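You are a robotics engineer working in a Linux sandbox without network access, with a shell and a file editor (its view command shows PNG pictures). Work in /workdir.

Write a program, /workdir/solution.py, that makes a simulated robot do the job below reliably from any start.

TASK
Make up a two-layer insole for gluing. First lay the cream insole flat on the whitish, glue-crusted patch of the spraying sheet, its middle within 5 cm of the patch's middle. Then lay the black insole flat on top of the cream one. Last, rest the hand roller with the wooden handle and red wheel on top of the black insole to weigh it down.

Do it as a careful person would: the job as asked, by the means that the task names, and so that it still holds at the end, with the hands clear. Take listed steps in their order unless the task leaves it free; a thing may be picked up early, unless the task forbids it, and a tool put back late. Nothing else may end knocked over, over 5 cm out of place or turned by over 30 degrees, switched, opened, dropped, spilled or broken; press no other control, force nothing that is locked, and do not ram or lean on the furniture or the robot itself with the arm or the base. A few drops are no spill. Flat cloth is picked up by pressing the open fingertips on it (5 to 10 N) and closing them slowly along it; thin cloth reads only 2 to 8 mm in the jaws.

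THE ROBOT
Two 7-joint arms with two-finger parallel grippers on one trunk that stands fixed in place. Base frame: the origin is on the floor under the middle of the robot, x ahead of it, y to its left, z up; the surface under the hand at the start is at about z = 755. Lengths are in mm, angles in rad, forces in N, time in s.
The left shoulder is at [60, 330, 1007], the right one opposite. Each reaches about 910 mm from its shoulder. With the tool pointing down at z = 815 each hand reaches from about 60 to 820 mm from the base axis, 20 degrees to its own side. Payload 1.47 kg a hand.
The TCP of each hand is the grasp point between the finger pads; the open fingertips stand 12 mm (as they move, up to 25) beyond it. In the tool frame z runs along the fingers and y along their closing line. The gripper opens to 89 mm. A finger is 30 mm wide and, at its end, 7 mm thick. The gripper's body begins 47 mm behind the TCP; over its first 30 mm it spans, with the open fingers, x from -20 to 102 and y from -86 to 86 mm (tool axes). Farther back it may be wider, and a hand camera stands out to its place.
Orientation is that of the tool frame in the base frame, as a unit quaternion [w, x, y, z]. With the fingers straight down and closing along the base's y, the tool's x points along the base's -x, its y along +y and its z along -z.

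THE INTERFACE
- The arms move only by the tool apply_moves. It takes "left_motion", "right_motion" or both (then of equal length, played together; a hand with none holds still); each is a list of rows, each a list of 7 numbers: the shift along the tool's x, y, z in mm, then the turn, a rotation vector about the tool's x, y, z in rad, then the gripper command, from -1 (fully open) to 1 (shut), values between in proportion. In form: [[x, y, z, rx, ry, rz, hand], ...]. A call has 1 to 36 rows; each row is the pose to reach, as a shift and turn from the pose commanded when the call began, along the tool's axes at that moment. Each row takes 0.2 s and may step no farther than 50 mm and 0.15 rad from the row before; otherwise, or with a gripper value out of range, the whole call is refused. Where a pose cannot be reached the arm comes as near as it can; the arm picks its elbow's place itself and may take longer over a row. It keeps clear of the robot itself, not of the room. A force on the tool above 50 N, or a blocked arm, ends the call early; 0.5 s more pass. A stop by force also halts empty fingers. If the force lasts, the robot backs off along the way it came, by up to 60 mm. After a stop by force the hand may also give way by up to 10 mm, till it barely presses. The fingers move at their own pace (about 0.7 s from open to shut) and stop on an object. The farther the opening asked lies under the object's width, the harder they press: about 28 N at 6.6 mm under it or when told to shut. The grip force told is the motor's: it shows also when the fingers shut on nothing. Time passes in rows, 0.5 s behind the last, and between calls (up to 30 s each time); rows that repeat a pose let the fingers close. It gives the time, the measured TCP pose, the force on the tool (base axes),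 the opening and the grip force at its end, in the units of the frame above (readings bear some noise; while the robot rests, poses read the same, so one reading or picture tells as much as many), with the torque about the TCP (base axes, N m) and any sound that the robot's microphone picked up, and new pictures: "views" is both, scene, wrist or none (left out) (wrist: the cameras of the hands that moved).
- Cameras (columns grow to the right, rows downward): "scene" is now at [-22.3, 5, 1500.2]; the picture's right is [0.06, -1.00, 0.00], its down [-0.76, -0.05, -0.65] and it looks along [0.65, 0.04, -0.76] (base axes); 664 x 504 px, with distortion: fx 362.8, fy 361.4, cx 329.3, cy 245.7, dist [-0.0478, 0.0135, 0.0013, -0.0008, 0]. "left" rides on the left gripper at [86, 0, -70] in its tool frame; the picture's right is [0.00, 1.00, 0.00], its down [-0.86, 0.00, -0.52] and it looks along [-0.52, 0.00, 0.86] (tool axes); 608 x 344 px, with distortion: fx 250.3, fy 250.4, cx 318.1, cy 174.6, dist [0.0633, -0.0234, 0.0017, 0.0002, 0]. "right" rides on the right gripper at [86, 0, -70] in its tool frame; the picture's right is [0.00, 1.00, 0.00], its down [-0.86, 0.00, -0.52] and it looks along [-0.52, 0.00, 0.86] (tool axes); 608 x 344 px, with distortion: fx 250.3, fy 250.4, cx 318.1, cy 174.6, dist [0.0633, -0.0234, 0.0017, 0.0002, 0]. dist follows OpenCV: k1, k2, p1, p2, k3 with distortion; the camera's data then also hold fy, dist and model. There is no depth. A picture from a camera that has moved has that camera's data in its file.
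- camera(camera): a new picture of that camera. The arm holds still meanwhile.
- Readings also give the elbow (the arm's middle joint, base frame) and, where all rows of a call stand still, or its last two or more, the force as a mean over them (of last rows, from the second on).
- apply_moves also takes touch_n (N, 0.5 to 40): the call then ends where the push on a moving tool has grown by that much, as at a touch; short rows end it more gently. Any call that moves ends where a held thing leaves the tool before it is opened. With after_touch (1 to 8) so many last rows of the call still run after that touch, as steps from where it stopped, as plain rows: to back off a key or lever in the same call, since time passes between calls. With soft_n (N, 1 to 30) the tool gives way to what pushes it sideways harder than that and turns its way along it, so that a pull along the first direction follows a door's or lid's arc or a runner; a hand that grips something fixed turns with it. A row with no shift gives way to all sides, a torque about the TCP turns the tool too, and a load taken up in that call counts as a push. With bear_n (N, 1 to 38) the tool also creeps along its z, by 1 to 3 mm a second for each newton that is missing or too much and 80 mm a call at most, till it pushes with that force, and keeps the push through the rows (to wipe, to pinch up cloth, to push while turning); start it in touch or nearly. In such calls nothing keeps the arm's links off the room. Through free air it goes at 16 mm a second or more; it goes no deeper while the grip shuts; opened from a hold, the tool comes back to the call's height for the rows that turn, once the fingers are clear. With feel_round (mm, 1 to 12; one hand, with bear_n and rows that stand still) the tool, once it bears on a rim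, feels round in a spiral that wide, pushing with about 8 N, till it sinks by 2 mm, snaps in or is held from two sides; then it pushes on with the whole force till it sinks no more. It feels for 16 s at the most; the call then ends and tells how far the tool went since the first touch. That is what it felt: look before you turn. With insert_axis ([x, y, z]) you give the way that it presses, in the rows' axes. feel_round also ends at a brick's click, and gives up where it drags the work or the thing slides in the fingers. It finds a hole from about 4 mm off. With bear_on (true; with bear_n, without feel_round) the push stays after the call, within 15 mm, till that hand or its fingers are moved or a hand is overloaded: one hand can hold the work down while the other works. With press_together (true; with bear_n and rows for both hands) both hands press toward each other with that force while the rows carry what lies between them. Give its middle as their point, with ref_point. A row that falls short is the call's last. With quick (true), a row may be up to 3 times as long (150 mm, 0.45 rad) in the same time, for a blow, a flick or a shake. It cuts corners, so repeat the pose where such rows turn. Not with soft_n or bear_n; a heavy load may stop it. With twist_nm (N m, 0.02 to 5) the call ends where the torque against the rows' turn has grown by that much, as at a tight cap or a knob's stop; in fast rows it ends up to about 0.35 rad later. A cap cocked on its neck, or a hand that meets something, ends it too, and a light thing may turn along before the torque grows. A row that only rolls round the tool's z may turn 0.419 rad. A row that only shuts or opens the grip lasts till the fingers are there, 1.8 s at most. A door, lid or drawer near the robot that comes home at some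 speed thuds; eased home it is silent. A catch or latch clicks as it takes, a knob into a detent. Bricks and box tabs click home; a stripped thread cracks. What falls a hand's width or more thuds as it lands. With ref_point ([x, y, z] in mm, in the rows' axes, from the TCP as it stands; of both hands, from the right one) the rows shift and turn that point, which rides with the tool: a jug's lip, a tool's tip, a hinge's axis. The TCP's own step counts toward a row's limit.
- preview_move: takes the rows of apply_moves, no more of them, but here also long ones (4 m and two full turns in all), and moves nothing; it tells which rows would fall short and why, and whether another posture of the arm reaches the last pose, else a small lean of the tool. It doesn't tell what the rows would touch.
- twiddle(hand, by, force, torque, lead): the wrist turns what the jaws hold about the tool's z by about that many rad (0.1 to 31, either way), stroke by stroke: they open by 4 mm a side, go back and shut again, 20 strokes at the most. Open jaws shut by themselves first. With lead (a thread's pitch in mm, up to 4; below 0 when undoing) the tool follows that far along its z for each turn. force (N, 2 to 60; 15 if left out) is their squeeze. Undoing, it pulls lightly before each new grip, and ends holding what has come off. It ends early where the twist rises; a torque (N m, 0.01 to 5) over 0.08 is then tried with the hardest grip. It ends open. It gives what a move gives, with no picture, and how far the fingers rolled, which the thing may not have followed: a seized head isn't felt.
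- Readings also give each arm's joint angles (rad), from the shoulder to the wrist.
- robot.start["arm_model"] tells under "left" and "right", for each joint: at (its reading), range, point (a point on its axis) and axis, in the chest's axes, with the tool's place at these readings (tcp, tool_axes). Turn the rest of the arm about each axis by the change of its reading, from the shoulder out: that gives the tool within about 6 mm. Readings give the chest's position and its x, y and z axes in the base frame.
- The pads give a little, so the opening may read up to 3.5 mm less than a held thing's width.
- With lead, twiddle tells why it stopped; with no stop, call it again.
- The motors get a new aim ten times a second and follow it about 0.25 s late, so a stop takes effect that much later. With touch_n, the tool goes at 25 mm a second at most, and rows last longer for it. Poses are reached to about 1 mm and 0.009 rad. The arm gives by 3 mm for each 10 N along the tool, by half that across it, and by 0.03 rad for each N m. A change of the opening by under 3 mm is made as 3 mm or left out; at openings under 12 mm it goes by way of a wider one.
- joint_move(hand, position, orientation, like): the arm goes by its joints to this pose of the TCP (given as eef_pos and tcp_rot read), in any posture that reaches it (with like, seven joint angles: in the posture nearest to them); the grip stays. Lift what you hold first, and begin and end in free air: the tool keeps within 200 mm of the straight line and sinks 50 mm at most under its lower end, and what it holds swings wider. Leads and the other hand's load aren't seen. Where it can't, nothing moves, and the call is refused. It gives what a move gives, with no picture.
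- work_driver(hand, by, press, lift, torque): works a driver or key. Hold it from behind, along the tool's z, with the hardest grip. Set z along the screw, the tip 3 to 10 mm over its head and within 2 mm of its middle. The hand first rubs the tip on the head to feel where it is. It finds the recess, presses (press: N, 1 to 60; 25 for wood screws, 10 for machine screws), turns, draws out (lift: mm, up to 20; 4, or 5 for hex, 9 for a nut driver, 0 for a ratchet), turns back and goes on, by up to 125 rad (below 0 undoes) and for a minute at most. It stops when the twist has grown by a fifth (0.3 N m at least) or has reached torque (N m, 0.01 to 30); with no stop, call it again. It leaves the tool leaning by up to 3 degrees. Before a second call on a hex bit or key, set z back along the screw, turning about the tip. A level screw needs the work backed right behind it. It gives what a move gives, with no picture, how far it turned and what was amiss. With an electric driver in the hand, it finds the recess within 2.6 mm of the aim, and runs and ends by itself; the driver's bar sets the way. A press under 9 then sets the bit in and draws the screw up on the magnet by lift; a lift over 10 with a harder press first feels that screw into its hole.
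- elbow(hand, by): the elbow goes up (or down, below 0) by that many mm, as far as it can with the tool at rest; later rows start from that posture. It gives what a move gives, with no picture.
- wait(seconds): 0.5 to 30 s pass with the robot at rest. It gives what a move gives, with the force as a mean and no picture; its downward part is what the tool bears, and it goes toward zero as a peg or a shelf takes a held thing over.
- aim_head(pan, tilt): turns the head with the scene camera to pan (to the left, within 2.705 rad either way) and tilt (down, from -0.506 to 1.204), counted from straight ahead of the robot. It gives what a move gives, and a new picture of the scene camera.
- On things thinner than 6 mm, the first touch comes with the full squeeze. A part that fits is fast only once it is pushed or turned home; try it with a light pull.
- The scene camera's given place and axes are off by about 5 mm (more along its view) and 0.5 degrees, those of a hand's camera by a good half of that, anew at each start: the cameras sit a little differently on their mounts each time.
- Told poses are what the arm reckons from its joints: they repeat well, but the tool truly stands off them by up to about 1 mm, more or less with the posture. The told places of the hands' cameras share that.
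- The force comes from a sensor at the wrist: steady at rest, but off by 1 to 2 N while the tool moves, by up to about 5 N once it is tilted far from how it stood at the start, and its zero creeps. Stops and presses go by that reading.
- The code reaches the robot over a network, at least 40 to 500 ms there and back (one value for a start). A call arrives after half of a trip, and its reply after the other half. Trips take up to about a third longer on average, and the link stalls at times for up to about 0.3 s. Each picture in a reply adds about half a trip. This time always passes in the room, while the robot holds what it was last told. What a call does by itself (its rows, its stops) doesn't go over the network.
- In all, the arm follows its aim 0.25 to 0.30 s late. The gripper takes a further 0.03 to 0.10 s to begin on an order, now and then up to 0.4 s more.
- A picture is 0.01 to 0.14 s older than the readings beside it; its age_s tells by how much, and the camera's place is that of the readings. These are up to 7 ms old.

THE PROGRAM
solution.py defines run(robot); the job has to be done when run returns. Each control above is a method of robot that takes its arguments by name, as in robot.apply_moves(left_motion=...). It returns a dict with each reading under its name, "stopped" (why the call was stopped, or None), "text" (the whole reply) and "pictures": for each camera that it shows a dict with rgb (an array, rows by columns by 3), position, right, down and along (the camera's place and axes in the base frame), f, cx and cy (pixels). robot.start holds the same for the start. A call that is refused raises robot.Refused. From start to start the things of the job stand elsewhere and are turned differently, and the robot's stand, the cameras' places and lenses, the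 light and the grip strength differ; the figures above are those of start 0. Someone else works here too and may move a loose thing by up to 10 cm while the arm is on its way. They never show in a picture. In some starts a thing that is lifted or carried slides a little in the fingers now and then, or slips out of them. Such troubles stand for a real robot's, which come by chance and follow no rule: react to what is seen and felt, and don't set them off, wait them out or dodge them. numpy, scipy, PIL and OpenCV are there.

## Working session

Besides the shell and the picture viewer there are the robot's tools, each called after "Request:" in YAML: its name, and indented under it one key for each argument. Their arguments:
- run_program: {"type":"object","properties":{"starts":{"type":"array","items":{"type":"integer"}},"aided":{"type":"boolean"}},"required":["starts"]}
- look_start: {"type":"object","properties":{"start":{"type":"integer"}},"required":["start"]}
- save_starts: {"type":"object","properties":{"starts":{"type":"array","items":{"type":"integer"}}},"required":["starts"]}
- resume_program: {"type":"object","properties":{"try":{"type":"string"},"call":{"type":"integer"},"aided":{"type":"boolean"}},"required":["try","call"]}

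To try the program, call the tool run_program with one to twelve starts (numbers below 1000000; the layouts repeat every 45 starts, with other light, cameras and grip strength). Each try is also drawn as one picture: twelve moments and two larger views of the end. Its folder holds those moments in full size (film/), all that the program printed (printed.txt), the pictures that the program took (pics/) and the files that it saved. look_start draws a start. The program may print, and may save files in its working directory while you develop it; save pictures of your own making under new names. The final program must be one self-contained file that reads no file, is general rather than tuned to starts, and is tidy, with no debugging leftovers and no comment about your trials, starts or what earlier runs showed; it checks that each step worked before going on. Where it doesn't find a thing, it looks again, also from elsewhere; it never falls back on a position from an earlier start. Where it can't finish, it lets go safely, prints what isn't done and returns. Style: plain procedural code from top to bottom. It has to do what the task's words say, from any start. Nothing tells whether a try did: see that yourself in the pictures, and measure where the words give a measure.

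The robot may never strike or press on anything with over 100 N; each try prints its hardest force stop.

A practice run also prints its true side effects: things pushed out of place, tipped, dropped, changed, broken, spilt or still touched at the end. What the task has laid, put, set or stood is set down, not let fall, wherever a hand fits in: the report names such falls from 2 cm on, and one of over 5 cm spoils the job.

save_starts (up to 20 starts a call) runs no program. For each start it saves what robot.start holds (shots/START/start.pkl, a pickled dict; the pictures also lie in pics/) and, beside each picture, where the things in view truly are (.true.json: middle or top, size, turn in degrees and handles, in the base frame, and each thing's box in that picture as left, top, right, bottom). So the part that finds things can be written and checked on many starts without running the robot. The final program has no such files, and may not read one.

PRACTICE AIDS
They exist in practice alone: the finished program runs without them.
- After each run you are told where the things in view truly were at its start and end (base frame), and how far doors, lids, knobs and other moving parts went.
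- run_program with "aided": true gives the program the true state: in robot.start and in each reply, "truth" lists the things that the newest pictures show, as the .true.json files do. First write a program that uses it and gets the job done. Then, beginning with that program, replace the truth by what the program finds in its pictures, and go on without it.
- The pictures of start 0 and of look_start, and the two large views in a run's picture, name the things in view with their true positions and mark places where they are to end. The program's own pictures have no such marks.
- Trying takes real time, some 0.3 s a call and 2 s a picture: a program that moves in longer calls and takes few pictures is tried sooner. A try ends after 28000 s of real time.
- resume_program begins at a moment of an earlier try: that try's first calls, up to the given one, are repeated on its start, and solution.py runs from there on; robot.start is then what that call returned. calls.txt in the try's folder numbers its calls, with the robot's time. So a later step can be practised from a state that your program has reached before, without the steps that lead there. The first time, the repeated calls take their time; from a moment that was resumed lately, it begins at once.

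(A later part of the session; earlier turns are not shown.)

View /workdir/dev/m.png

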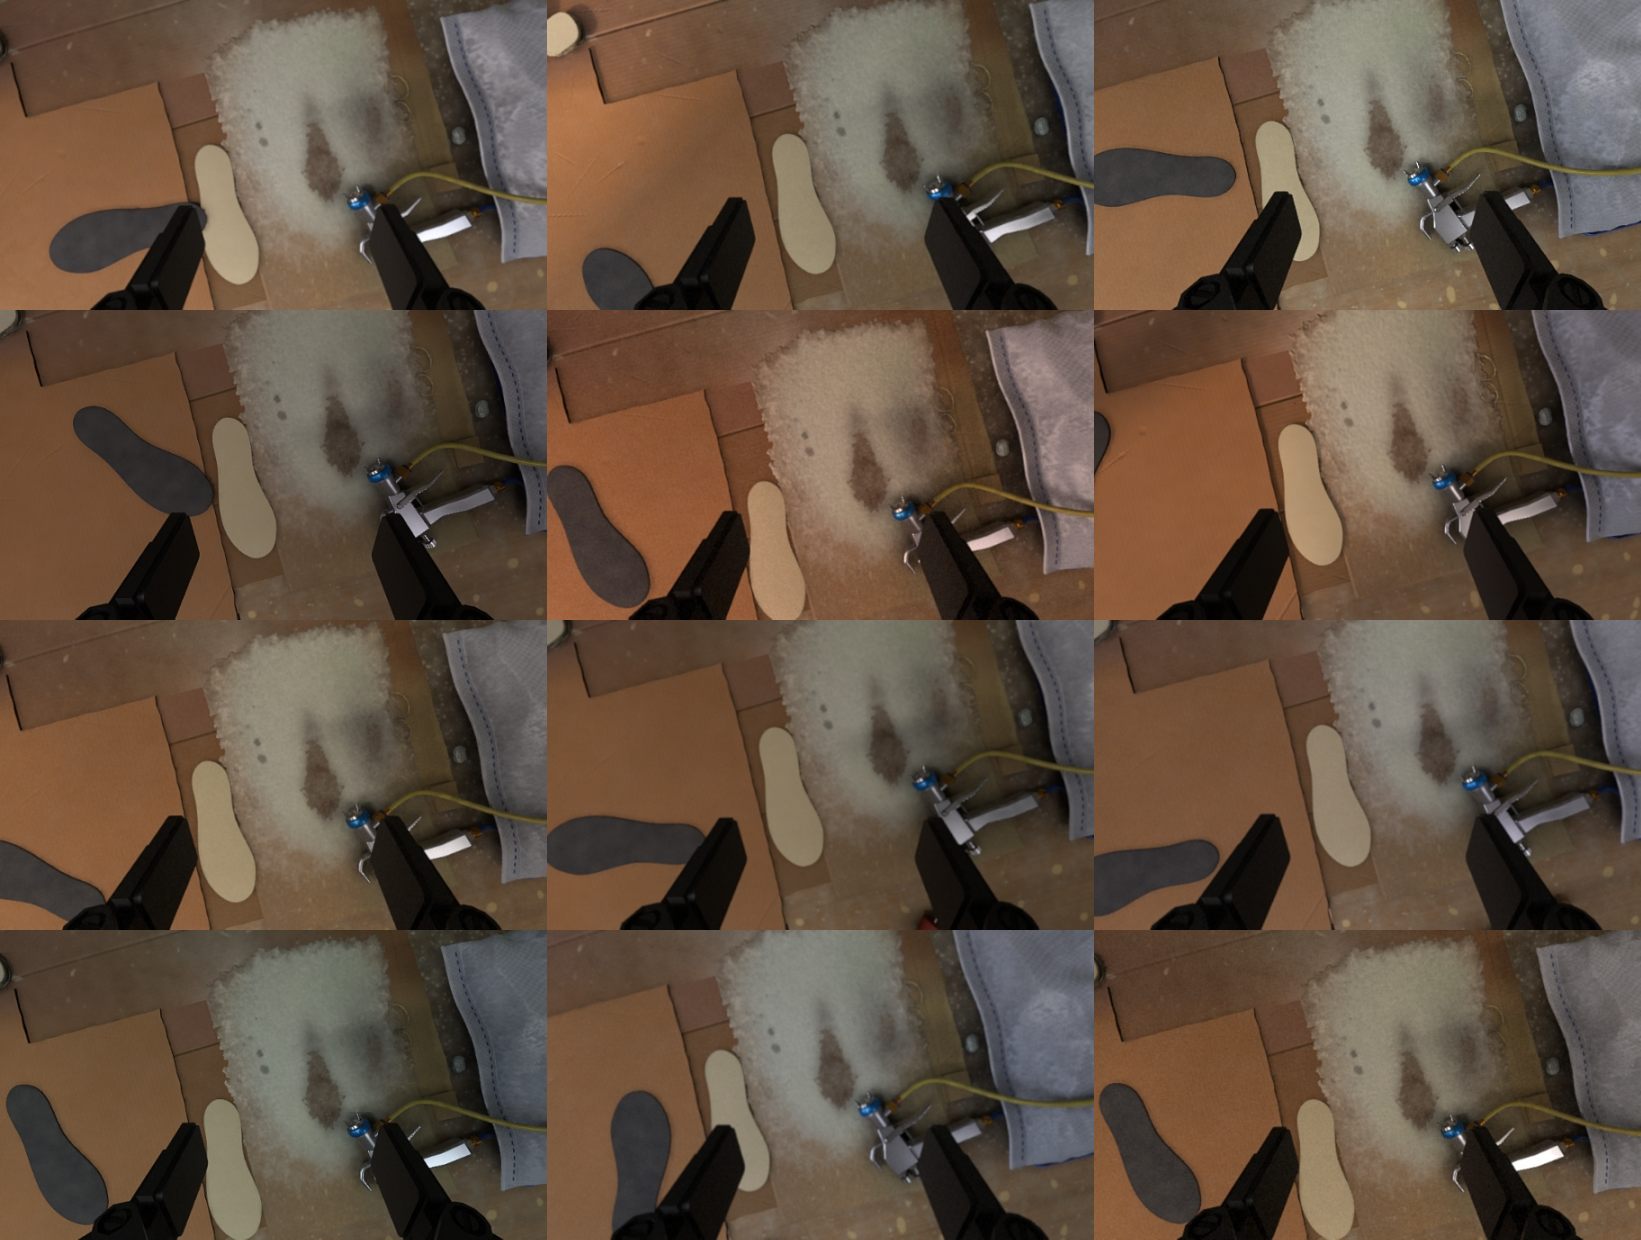

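```bash
cd /workdir/dev; ls -la; cat p1_head.py p2_vision.py
```

```text
total 4980
drwxr-xr-x 2 agent agent    4096 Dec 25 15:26 .
drwxr-xr-x 7 agent agent    4096 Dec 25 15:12 ..
-rw-r--r-- 1 agent agent    1697 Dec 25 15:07 base.py
-rw-r--r-- 1 agent agent    1502 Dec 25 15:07 e1.py
-rw-r--r-- 1 agent agent    2362 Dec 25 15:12 e2.py
-rw-r--r-- 1 agent agent    1396 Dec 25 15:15 e3.py
-rw-r--r-- 1 agent agent     274 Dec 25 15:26 e4.py
-rw-r--r-- 1 agent agent    1663 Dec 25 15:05 lib.py
-rw-r--r-- 1 agent agent 2379974 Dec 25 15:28 m.png
-rw-r--r-- 1 agent agent 2634194 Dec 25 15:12 m2.png
-rw-r--r-- 1 agent agent    1543 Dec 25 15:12 outline.py
-rw-r--r-- 1 agent agent    3476 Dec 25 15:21 p1_head.py
-rw-r--r-- 1 agent agent    8666 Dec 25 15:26 p2_vision.py
-rw-r--r-- 1 agent agent    4989 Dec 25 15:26 p3_motion.py
-rw-r--r-- 1 agent agent    1292 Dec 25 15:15 reach.py
-rw-r--r-- 1 agent agent     926 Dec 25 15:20 roll.py
-rw-r--r-- 1 agent agent     887 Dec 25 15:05 tab.py
-rw-r--r-- 1 agent agent     954 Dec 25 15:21 tv.py
"""Lay the cream insole on the glue patch, the black one on it and the roller on top.

The left arm does all the work and looks with its own camera; the right one is parked.
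Lengths are in mm, angles in rad. A place on the bench is (x, y, turn). A hand pose is
(x, y, z, heading, lean): the fingers point down and lean towards the heading.
"""
import cv2
import numpy as np
from scipy import ndimage
from scipy.optimize import minimize
from scipy.spatial.transform import Rotation

BENCH = 755.0
SHOULDER = np.array([60.0, 330.0, 1007.0])
OPEN = 89.0

# Outline of a 250 mm insole from heel to toe: station, right edge, left edge.
SOLE = np.array([
    (-125, 7, 7), (-124, 1, 14), (-121, -4.5, 22), (-116, -10.5, 28.5), (-110, -15.5, 34),
    (-100, -20, 39), (-90, -22.5, 40.5), (-80, -23.5, 40.5), (-60, -25, 38), (-40, -28, 34.5),
    (-20, -32.5, 32.5), (0, -38, 34), (20, -42.5, 38), (40, -45, 42.5), (60, -45, 45.5),
    (80, -41, 43.5), (90, -37, 40.5), (100, -32, 37), (110, -25, 31), (116, -19, 25.5),
    (121, -12.5, 18.5), (124, -5.5, 10.5), (125, 2.5, 2.5)])
# Outline of the roller from the end of its handle to its wheel: station, half width.
ROLLER_SIDE = np.array([
    (-78, 0), (-76, 6), (-68, 11.5), (-20, 13.5), (27, 8.5), (27, 2.5), (48, 2.5), (48, 28),
    (52, 30), (78, 30), (78, 23), (97, 23), (97, 0)])
WHEEL = np.array([77.5, 0.0])

SOLE_RIM = np.vstack([SOLE[:, [0, 1]], SOLE[::-1][:, [0, 2]]])
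ROLLER_RIM = np.vstack([ROLLER_SIDE * (1, -1), ROLLER_SIDE[::-1]])
RIM = {'cream': SOLE_RIM, 'black': SOLE_RIM * 1.08, 'roller': ROLLER_RIM}
LEVEL = {'cream': BENCH + 2, 'black': BENCH + 5, 'roller': BENCH + 11}


# ---------------------------------------------------------------- plane geometry

def unit(angle):
    return np.array([np.cos(angle), np.sin(angle)])


def wrap(angle):
    return (angle + np.pi) % (2 * np.pi) - np.pi


def bearing(point):
    """Direction from the shoulder to a point."""
    return np.arctan2(point[1] - SHOULDER[1], point[0] - SHOULDER[0])


def to_bench(place, points):
    c, s = unit(place[2])
    return np.asarray(points, float) @ np.array([[c, s], [-s, c]]) + place[:2]


def to_thing(place, points):
    c, s = unit(place[2])
    return (np.asarray(points, float) - place[:2]) @ np.array([[c, -s], [s, c]])


def rim_samples(name, count=120):
    """Evenly spaced points of a thing's outline, and the outline's direction at them."""
    rim = RIM[name] @ (1, 1j)
    run = np.r_[0, np.cumsum(abs(np.diff(rim)))]
    at = (np.arange(count) + 0.5) * run[-1] / count
    points = np.interp(at, run, rim)
    along = np.interp(at + 1.5, run, rim) - np.interp(at - 1.5, run, rim)
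    return np.c_[points.real, points.imag], along / abs(along)


def depth_inside(name, place, points):
    """How far bench points lie inside a thing's outline (below 0: outside)."""
    rim = to_bench(place, RIM[name]).astype(np.float32)
    return np.array([cv2.pointPolygonTest(rim, (float(x), float(y)), True)
                     for x, y in np.reshape(points, (-1, 2))])


def clearance(name, place, other, other_place):
    """Least distance between two outlines (below 0: they overlap)."""
    return -depth_inside(name, place, to_bench(other_place, rim_samples(other, 60)[0])).max()


def mismatch(name, place, other_place):
    """Largest distance between like points of a thing at two places."""
    shifts = to_bench(place, RIM[name]) - to_bench(other_place, RIM[name])
    return np.linalg.norm(shifts, axis=1).max()


# ---------------------------------------------------------------- pictures

def tool_frame(reply, hand='left'):
    w, x, y, z = reply[hand + '_tcp_rot']
    return np.array(reply[hand + '_eef_pos'], float), Rotation.from_quat([x, y, z, w]).as_matrix()


def fingertip(gap):
    """How far the fingertips stand beyond the TCP at this opening."""
    return np.interp(gap, (0, 30, 50, 60, 70, 80, 89), (24.5, 25, 23, 21.3, 18.7, 15.7, 12.5))


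def project(picture, points):
    """Pixels of points in the base frame; far outside the picture where they can't be seen."""
    ray = points - np.asarray(picture['position'])
    depth = np.maximum(ray @ picture['along'], 1e-3)
    x, y = ray @ picture['right'] / depth, ray @ picture['down'] / depth
    r2 = x * x + y * y
    k1, k2, p1, p2, k3 = picture['dist']
    gain = np.where(r2 < 2.8, 1 + k1 * r2 + k2 * r2 ** 2 + k3 * r2 ** 3, 1)
    u = x * gain + np.where(r2 < 2.8, 2 * p1 * x * y + p2 * (r2 + 2 * x * x), 0)
    v = y * gain + np.where(r2 < 2.8, 2 * p2 * x * y + p1 * (r2 + 2 * y * y), 0)
    pixels = np.stack([u * picture['f'] + picture['cx'], v * picture['fy'] + picture['cy']], -1)
    return np.clip(pixels, -5000, 5000).astype(np.float32)


def prepare(reply):
    """The hand's picture with its colours (brightness, redness, blueness) and a finger mask."""
    picture = dict(reply['pictures']['left'])
    r, g, b = cv2.split(np.log(cv2.GaussianBlur(np.float32(picture['rgb']), (0, 0), 0.8) + 6))
    picture['colour'] = np.dstack([(r + g + b) / 3, r - g, b - g])
    free = np.zeros(r.shape, np.uint8)
    free[3:-3, 3:-3] = 1
    tcp, axes = tool_frame(reply)
    half, tip = reply['left_finger_gap'] / 2, fingertip(reply['left_finger_gap'])
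    for side in (1, -1):
        finger = [(x, side * y, z) for x in (-18, 18) for y, z in (
            (half - 3, tip + 2), (half + 10, tip + 2), (half - 3, tip - 55), (half + 15, tip - 55))]
        linkage = [(x, side * y, z) for x in (-18, 18) for y, z in (
            (half, tip - 45), (half + 20, tip - 45), (half, -55), (65, -55))]
        for part in (finger, linkage):
            pixels = project(picture, tcp + np.array(part) @ axes.T)
            cv2.fillConvexPoly(free, cv2.convexHull(np.int32(pixels)), 0)
    picture['free'] = free
    return picture


def plan_view(picture, middle, reach, level, cell):
    """The picture redrawn as a square map of a level plane; rows run along x, columns along y."""
    ticks = np.arange(-reach, reach + cell / 2, cell)
    x, y = np.meshgrid(middle[0] + ticks, middle[1] + ticks, indexing='ij')
    pixels = project(picture, np.dstack([x, y, np.full_like(x, level)]))
    pixel_size = (picture['position'][2] - level) / picture['f']
    colour = cv2.GaussianBlur(picture['colour'], (0, 0), max(0.3, 0.6 * cell / pixel_size))
    colour = cv2.remap(colour, pixels, None, cv2.INTER_LINEAR, borderMode=cv2.BORDER_REPLICATE)
    seen = cv2.remap(picture['free'], pixels, None, cv2.INTER_NEAREST)
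    slopes = np.gradient(colour * np.float32((1, 2.5, 2.5)), cell, axis=(0, 1))
    edges = ((slopes[0] + 1j * slopes[1]) ** 2).sum(2) * seen
    faint = 0.025 / np.hypot(cell, pixel_size)
    return {'corner': np.array([x[0, 0], y[0, 0]]), 'cell': cell, 'colour': colour,
            'seen': seen.astype(np.float32), 'edges': edges / (abs(edges) + faint ** 2),
            'sharp': edges / np.sqrt(abs(edges) + faint ** 2) / faint}


def sample(view, layer, points):
    return ndimage.map_coordinates(layer, ((points - view['corner']) / view['cell']).T, order=1)


def colour_at(view, points):
    """Median colour at those of the points that are in sight, or None."""
    points = points[sample(view, view['seen'], points) > 0.99]
    if len(points) < 3:
        return None
    return np.array([np.median(sample(view, view['colour'][..., k], points)) for k in range(3)])


def rough_places(view, name, count=5):
    """The places in a map where edges agree best with a thing's outline."""
    points, along = rim_samples(name)
    half = int(np.linalg.norm(points, axis=1).max() / view['cell']) + 2
    layers = [np.float32(view['edges'].real), np.float32(view['edges'].imag)]
    best = np.full(view['seen'].shape, -np.inf)
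    best_turn = np.zeros_like(best)
    for turn in np.radians(np.arange(0, 360, 4)):
        cells = np.rint(to_bench(np.array([0, 0, turn]), points) / view['cell']).astype(int) + half
        stencil = np.zeros((2 * half + 1,) * 2, np.complex64)
        np.add.at(stencil, tuple(cells.T), -(along * np.exp(1j * turn)) ** 2)
        score = sum(cv2.filter2D(layer, -1, np.float32(part), borderType=cv2.BORDER_CONSTANT)
                    for layer, part in zip(layers, (stencil.real, stencil.imag)))
        best_turn[score > best] = turn
        best = np.maximum(best, score)
    peaks = np.argwhere(best == ndimage.maximum_filter(best, 9))
    peaks = peaks[np.argsort(-best[tuple(peaks.T)])[:count]]
    return [np.r_[view['corner'] + peak * view['cell'], best_turn[tuple(peak)]] for peak in peaks]


def fit_outline(picture, name, guess, level):
    """Refine a place; gives it with how well edges follow the outline and how much is in sight."""
    points, along = rim_samples(name)

    def agreement(view, layer, place):
        values = sample(view, view[layer], to_bench(place, points))
        return -(values * np.conj(along * np.exp(1j * place[2])) ** 2).real

    place, scale = np.array(guess, float), np.array([1, 1, 0.01])
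    for cell, layer in ((4, 'edges'), (1.2, 'sharp')):
        view = plan_view(picture, place, 175, level, cell)
        simplex = place / scale + np.vstack([np.zeros(3), np.eye(3) * cell])
        place = scale * minimize(lambda q: -agreement(view, layer, q * scale).mean(), place / scale,
                                 method='Nelder-Mead', options={
                                     'initial_simplex': simplex, 'xatol': 0.1, 'fatol': 1e-3}).x
    in_sight = sample(view, view['seen'], to_bench(place, points)) > 0.99
    quality = agreement(view, 'edges', place)[in_sight].sum() / max(in_sight.sum(), 1)
    return place, quality, in_sight.mean(), view


def has_its_colour(view, name, place):
    """Whether the inside of a fitted outline is coloured like that thing."""
    points = rim_samples(name)[0]
    around = colour_at(view, to_bench(place, points * (1.15, 1.5)))
    if name == 'roller':
        wheel = WHEEL + np.mgrid[-10:11:5, -12:13:6].reshape(2, -1).T
        inside = colour_at(view, to_bench(place, wheel))
    else:
        inside = colour_at(view, to_bench(place, points * (0.9, 0.75)))
    if inside is None or around is None:
        return False
    view['dbg'] = (inside, around)
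    if name == 'roller':
        return inside[1] > max(around[1] + 0.2, 0.5)
    if name == 'black':
        return inside[0] < around[0] - 0.1 and inside[1] - inside[2] < 0.55
    return inside[0] > around[0] - 0.15 and inside[1] < 0.45 and inside[2] < -0.08


def judge(picture, name, guess, level, least_seen):
    """A refined place and its merit, which is 0 unless the thing really shows there."""
    place, quality, seen, view = fit_outline(picture, name, guess, level)
    good = quality > (0.45 if name == 'roller' else 0.72) and seen > least_seen
    return place, quality * np.sqrt(seen) * (good and has_its_colour(view, name, place))


def confirm(picture, name, guess, level=None):
    """The thing's exact place if the picture shows it about where guessed, else None."""
    place, merit = judge(picture, name, guess, level or LEVEL[name], 0.2)
    return place if merit else None


def ground_view(picture, level):
    camera, along = picture['position'], picture['along']
    height = camera[2] - level
    return plan_view(picture, camera[:2] - along[:2] * height / along[2], 1.5 * height, level, 3)


def detect(picture, name):
    """The thing's place anywhere in the picture, or None."""
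    guesses = rough_places(ground_view(picture, LEVEL[name]), name)
    fits = [judge(picture, name, guess, LEVEL[name], 0.45) for guess in guesses]
    place, merit = max(fits, key=lambda fit: fit[1])
    return place if merit else None


def share_in_sight(picture, name, place):
    points = to_bench(place, rim_samples(name)[0])
    pixels = project(picture, np.c_[points, np.full(len(points), LEVEL[name])])
    return cv2.remap(picture['free'], pixels[None], None, cv2.INTER_NEAREST).mean()


def blank_out(picture, name, place):
    """Mark a thing's footprint as out of sight, for what may lie under it."""
    points = to_bench(place, RIM[name] * (1.02, 1.06))
    pixels = project(picture, np.c_[points, np.full(len(points), LEVEL[name])])
    cv2.fillPoly(picture['free'], [np.int32(pixels)], 0)
```

```bash
cd /workdir/dev; cat p3_motion.py e4.py lib.py tv.py; cat tab.py
```

```text
# ---------------------------------------------------------------- moving the hand

class Setback(Exception):
    """A step did not come out as planned."""


def hand_axes(pose):
    """The tool's axes, with the camera on the side that the fingers lean to."""
    ahead, up = np.r_[unit(pose[3]), 0], np.array([0, 0, 1.0])
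    cos, sin = unit(pose[4])
    x, z = ahead * cos + up * sin, ahead * sin - up * cos
    return np.stack([x, np.cross(z, x), z], 1)


def hand_pose(arm):
    tcp, axes = tool_frame(arm['reply'])
    heading = np.arctan2(axes[0, 1], -axes[1, 1])
    return np.r_[tcp, heading, np.arctan2(axes[:2, 2] @ unit(heading), -axes[2, 2])]


def raised(pose, by):
    return pose + (0, 0, by, 0, 0)


def tip_drop(lean, gap):
    """How far the lowest corner of the fingertips lies under the TCP."""
    return fingertip(gap) * np.cos(lean) + 15 * abs(np.sin(lean))


def stretch(pose):
    """How far from the shoulder the wrist has to be for this pose."""
    axis = hand_axes(pose)[:, 2]
    span = pose[:3] - 247 * axis - SHOULDER
    along = span @ axis
    return np.hypot(along, np.sqrt(span @ span - along ** 2) - 76)


def reachable(pose):
    return 170 < stretch(pose) < 640 and abs(wrap(pose[3] - bearing(pose))) < 2.7


def poses_between(start, goal, shares):
    """Poses on the way; the hand never turns through the heading that faces the shoulder."""
    start, goal = np.array(start), np.array(goal)
    for pose in (start, goal):
        pose[3] = bearing(pose) + wrap(pose[3] - bearing(pose))
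    return start + np.outer(shares, goal - start)


def play(arm, poses, gaps, **options):
    """Run through poses and openings, a row each; gives the reason of a stop, if any."""
    tcp, axes = tool_frame(arm['reply'])
    for first in range(0, len(poses), 24):
        part = list(zip(poses, gaps))[first:first + 24]
        rows = [np.r_[(pose[:3] - tcp) @ axes,
                      Rotation.from_matrix(axes.T @ hand_axes(pose)).as_rotvec(),
                      1 - 2 * gap / OPEN].tolist() for pose, gap in part]
        last = first + 24 >= len(poses)
        extra = {key: value for key, value in options.items() if last or key != 'views'}
        arm['reply'] = arm['robot'].apply_moves(left_motion=rows, **extra)
        tcp, axes, arm['gap'] = part[-1][0][:3], hand_axes(part[-1][0]), part[-1][1]
        if arm['reply']['stopped']:
            break
    return arm['reply']['stopped']


def move(arm, goal, gap=None, step=45, **options):
    """Ease the hand to a pose and check that it got there."""
    start, end = poses_between(hand_pose(arm), goal, (0, 1))
    size = max(np.linalg.norm((end - start)[:3]) / step, np.linalg.norm((end - start)[3:]) / 0.12)
    count = int(size * np.pi / 2) + 2
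    shares = (1 - np.cos(np.pi * np.arange(1, count + 1) / count)) / 2
    gaps = [arm['gap'] if gap is None else gap] * count
    stopped = play(arm, poses_between(start, end, shares), gaps, **options)
    if stopped or np.linalg.norm(hand_pose(arm)[:3] - goal[:3]) > 10:
        raise Setback(stopped or 'the hand fell short of its pose')


def touch_down(arm, pose, depth, force):
    """Sink slowly over a pose until something is felt; gives whether it was."""
    heights = hand_pose(arm)[2] - np.arange(2.5, depth + 2.5, 2.5)
    poses = [np.r_[pose[:2], height, pose[3:]] for height in heights]
    return bool(play(arm, poses, [arm['gap']] * len(poses), touch_n=force))


def photograph(arm):
    return prepare({**arm['reply'], 'pictures': arm['robot'].camera(camera='left')['pictures']})


def view_pose(spot, height):
    """A pose from which the camera looks at a spot as steeply as the arm allows."""
    heading = bearing(spot)
    wanted = np.linalg.norm(spot[:2] - SHOULDER[:2]) - 30
    for radius in sorted(range(300, 900, 10), key=lambda radius: abs(radius - wanted)):
        lean = np.clip(0.54 + np.arctan2(wanted - radius, height), 0, 0.8)
        pose = np.r_[SHOULDER[:2] + radius * unit(heading), BENCH + height, heading, lean]
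        pose[:3] -= hand_axes(pose) @ (86, 0, -70)
        if 230 < stretch(pose) < 610:
            break
    return pose


def look(arm, spot, height):
    move(arm, view_pose(np.array(spot, float), height), OPEN)
    return photograph(arm)


def take_start_poses(arm):
    """Park the right hand at its own side and bring the left one over the bench."""
    robot = arm['robot']
    tcp, axes = tool_frame(arm['reply'], 'right')
    shift = (np.array([330, -450, BENCH + 300]) - tcp) @ axes
    count = int(np.linalg.norm(shift) / 40) + 1
    robot.apply_moves(right_motion=[[*(shift * (k + 1) / count).tolist(), 0, 0, 0, -1]
                                    for k in range(count)])
    pose = view_pose(np.array([700.0, SHOULDER[1]]), 400)
    x, y, z, w = Rotation.from_matrix(hand_axes(pose)).as_quat().tolist()
    arm['reply'] = robot.joint_move(hand='left', position=pose[:3].tolist(),
                                    orientation=[w, x, y, z], like=[0, 0, 0, 2, 0, 0.7, 0])


def run(robot):
    arm={'robot':robot,'reply':robot.start,'gap':OPEN}
    take_start_poses(arm)
    for spot,h in (((790,130),400),((730,520),400),((390,130),400)):
        p=look(arm,spot,h)
        print(spot,np.round(hand_pose(arm),2),arm['reply']['left_joint angles'])
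import numpy as np, cv2, json, pickle
from PIL import Image
def project(pic,P):
    d=np.asarray(P,float)-pic['position']
    z=d@np.asarray(pic['along']); z=np.where(z>1,z,np.nan)
    x=d@np.asarray(pic['right'])/z; y=d@np.asarray(pic['down'])/z
    k1,k2,p1,p2,k3=pic['dist']; r2=x*x+y*y
    g=1+k1*r2+k2*r2**2+k3*r2**3
    g=np.where(r2<2.6,g,np.nan)
    u=(x*g+2*p1*x*y+p2*(r2+2*x*x))*pic['f']+pic['cx']
    v=(y*g+p1*(r2+2*y*y)+2*p2*x*y)*pic['fy']+pic['cy']
    return np.stack([u,v],-1)
def top(pic,x0,x1,y0,y1,z,mm=1.0):
    xs=np.arange(x1,x0,-mm); ys=np.arange(y1,y0,-mm)
    X,Y=np.meshgrid(xs,ys,indexing='ij')
    uv=np.nan_to_num(project(pic,np.stack([X,Y,np.full_like(X,z)],-1)),nan=-10).astype(np.float32)
    return cv2.remap(pic['rgb'],uv[...,0],uv[...,1],cv2.INTER_CUBIC)
def load(path):
    p=json.load(open(path[:-4]+'.json'))
    for k in('position','right','down','along','dist'): p[k]=np.array(p[k])
    p['rgb']=np.array(Image.open(path).convert('RGB'))
    return p
def start(s): return pickle.load(open(f'/workdir/shots/{s}/start.pkl','rb'))
def mont(ims,n,out='/workdir/dev/m.png',scale=1):
    ims=[np.array(Image.open(i).convert('RGB')) if isinstance(i,str) else i for i in ims]
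    ims=[np.dstack([i]*3) if i.ndim==2 else i for i in ims]
    if scale!=1: ims=[cv2.resize(i,None,fx=scale,fy=scale,interpolation=cv2.INTER_AREA if scale<1 else cv2.INTER_CUBIC) for i in ims]
    h=max(i.shape[0] for i in ims); w=max(i.shape[1] for i in ims)
    W=np.zeros((h*((len(ims)+n-1)//n),w*min(n,len(ims)),3),np.uint8)
    for k,i in enumerate(ims): W[h*(k//n):h*(k//n)+i.shape[0],w*(k%n):w*(k%n)+i.shape[1]]=i
    Image.fromarray(W).save(out)
import sys,time,json
from lib import start,mont
exec(open('p1_head.py').read()+open('p2_vision.py').read())
NAMES={'cream':'medium foam insole','black':'large black foam insole','roller':'hand roller'}
ims=[]
for s in range(35):
    st=start(s); pic=prepare(st)
    T={}
    for c in ['scene','left','right']:
        for t in json.load(open(f'../shots/{s}/pics/000_{c}.true.json'))['things']: T.setdefault(t['name'],t)
    o=f'{s:2d}'
    for n in NAMES:
        t=T[NAMES[n]]; tr=np.r_[t['centre'][:2],np.radians(t['yaw'])]
        p,q,seen,v=fit_outline(pic,n,tr,LEVEL[n]); ok=has_its_colour(v,n,p)
        t0=time.time(); d=detect(pic,n); dt=time.time()-t0
        o+=f' | {n[0]} q{q:.2f} s{seen:.2f} {int(ok)} '+(f'({d[0]-tr[0]:.0f},{d[1]-tr[1]:.0f},{np.degrees(wrap(d[2]-tr[2])):.0f})' if d is not None else 'none')
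    print(o,f'{dt:.1f}s',flush=True)
    if s<4:
        im=pic['rgb'].copy(); im[pic['free']==0,1]+=60; ims.append(im)
mont(ims,2)
import json,pickle,glob,os,sys
for s in sorted(int(os.path.basename(p)) for p in glob.glob('shots/*')):
    T={}
    for c in ['scene','left','right']:
        for t in json.load(open(f'shots/{s}/pics/000_{c}.true.json'))['things']:
            T.setdefault(t['name'],t)
    st=pickle.load(open(f'shots/{s}/start.pkl','rb'))
    o=f'{s:2d} '
    for n,t in T.items():
        if 'insole' in n or n in('hand roller','spraying sheet','glue spray gun'):
            p=t.get('centre',t.get('top'))
            o+=f"| {n[:7]} {p[0]:.0f},{p[1]:.0f},{p[2]:.0f} y{t['yaw']:.0f} t{t.get('tilt','')} {t.get('foot_top_z','')} "
            if s<0: o+=str(t['size'])
    print(o)
    print('      ',[ (n,t['size']) for n,t in T.items() if 'insole' in n or n in('hand roller','spraying sheet')] if s<6 else '', st['left_eef_pos'],st['right_eef_pos'],st['head pan, tilt'],st['chest position'],len(T))
```

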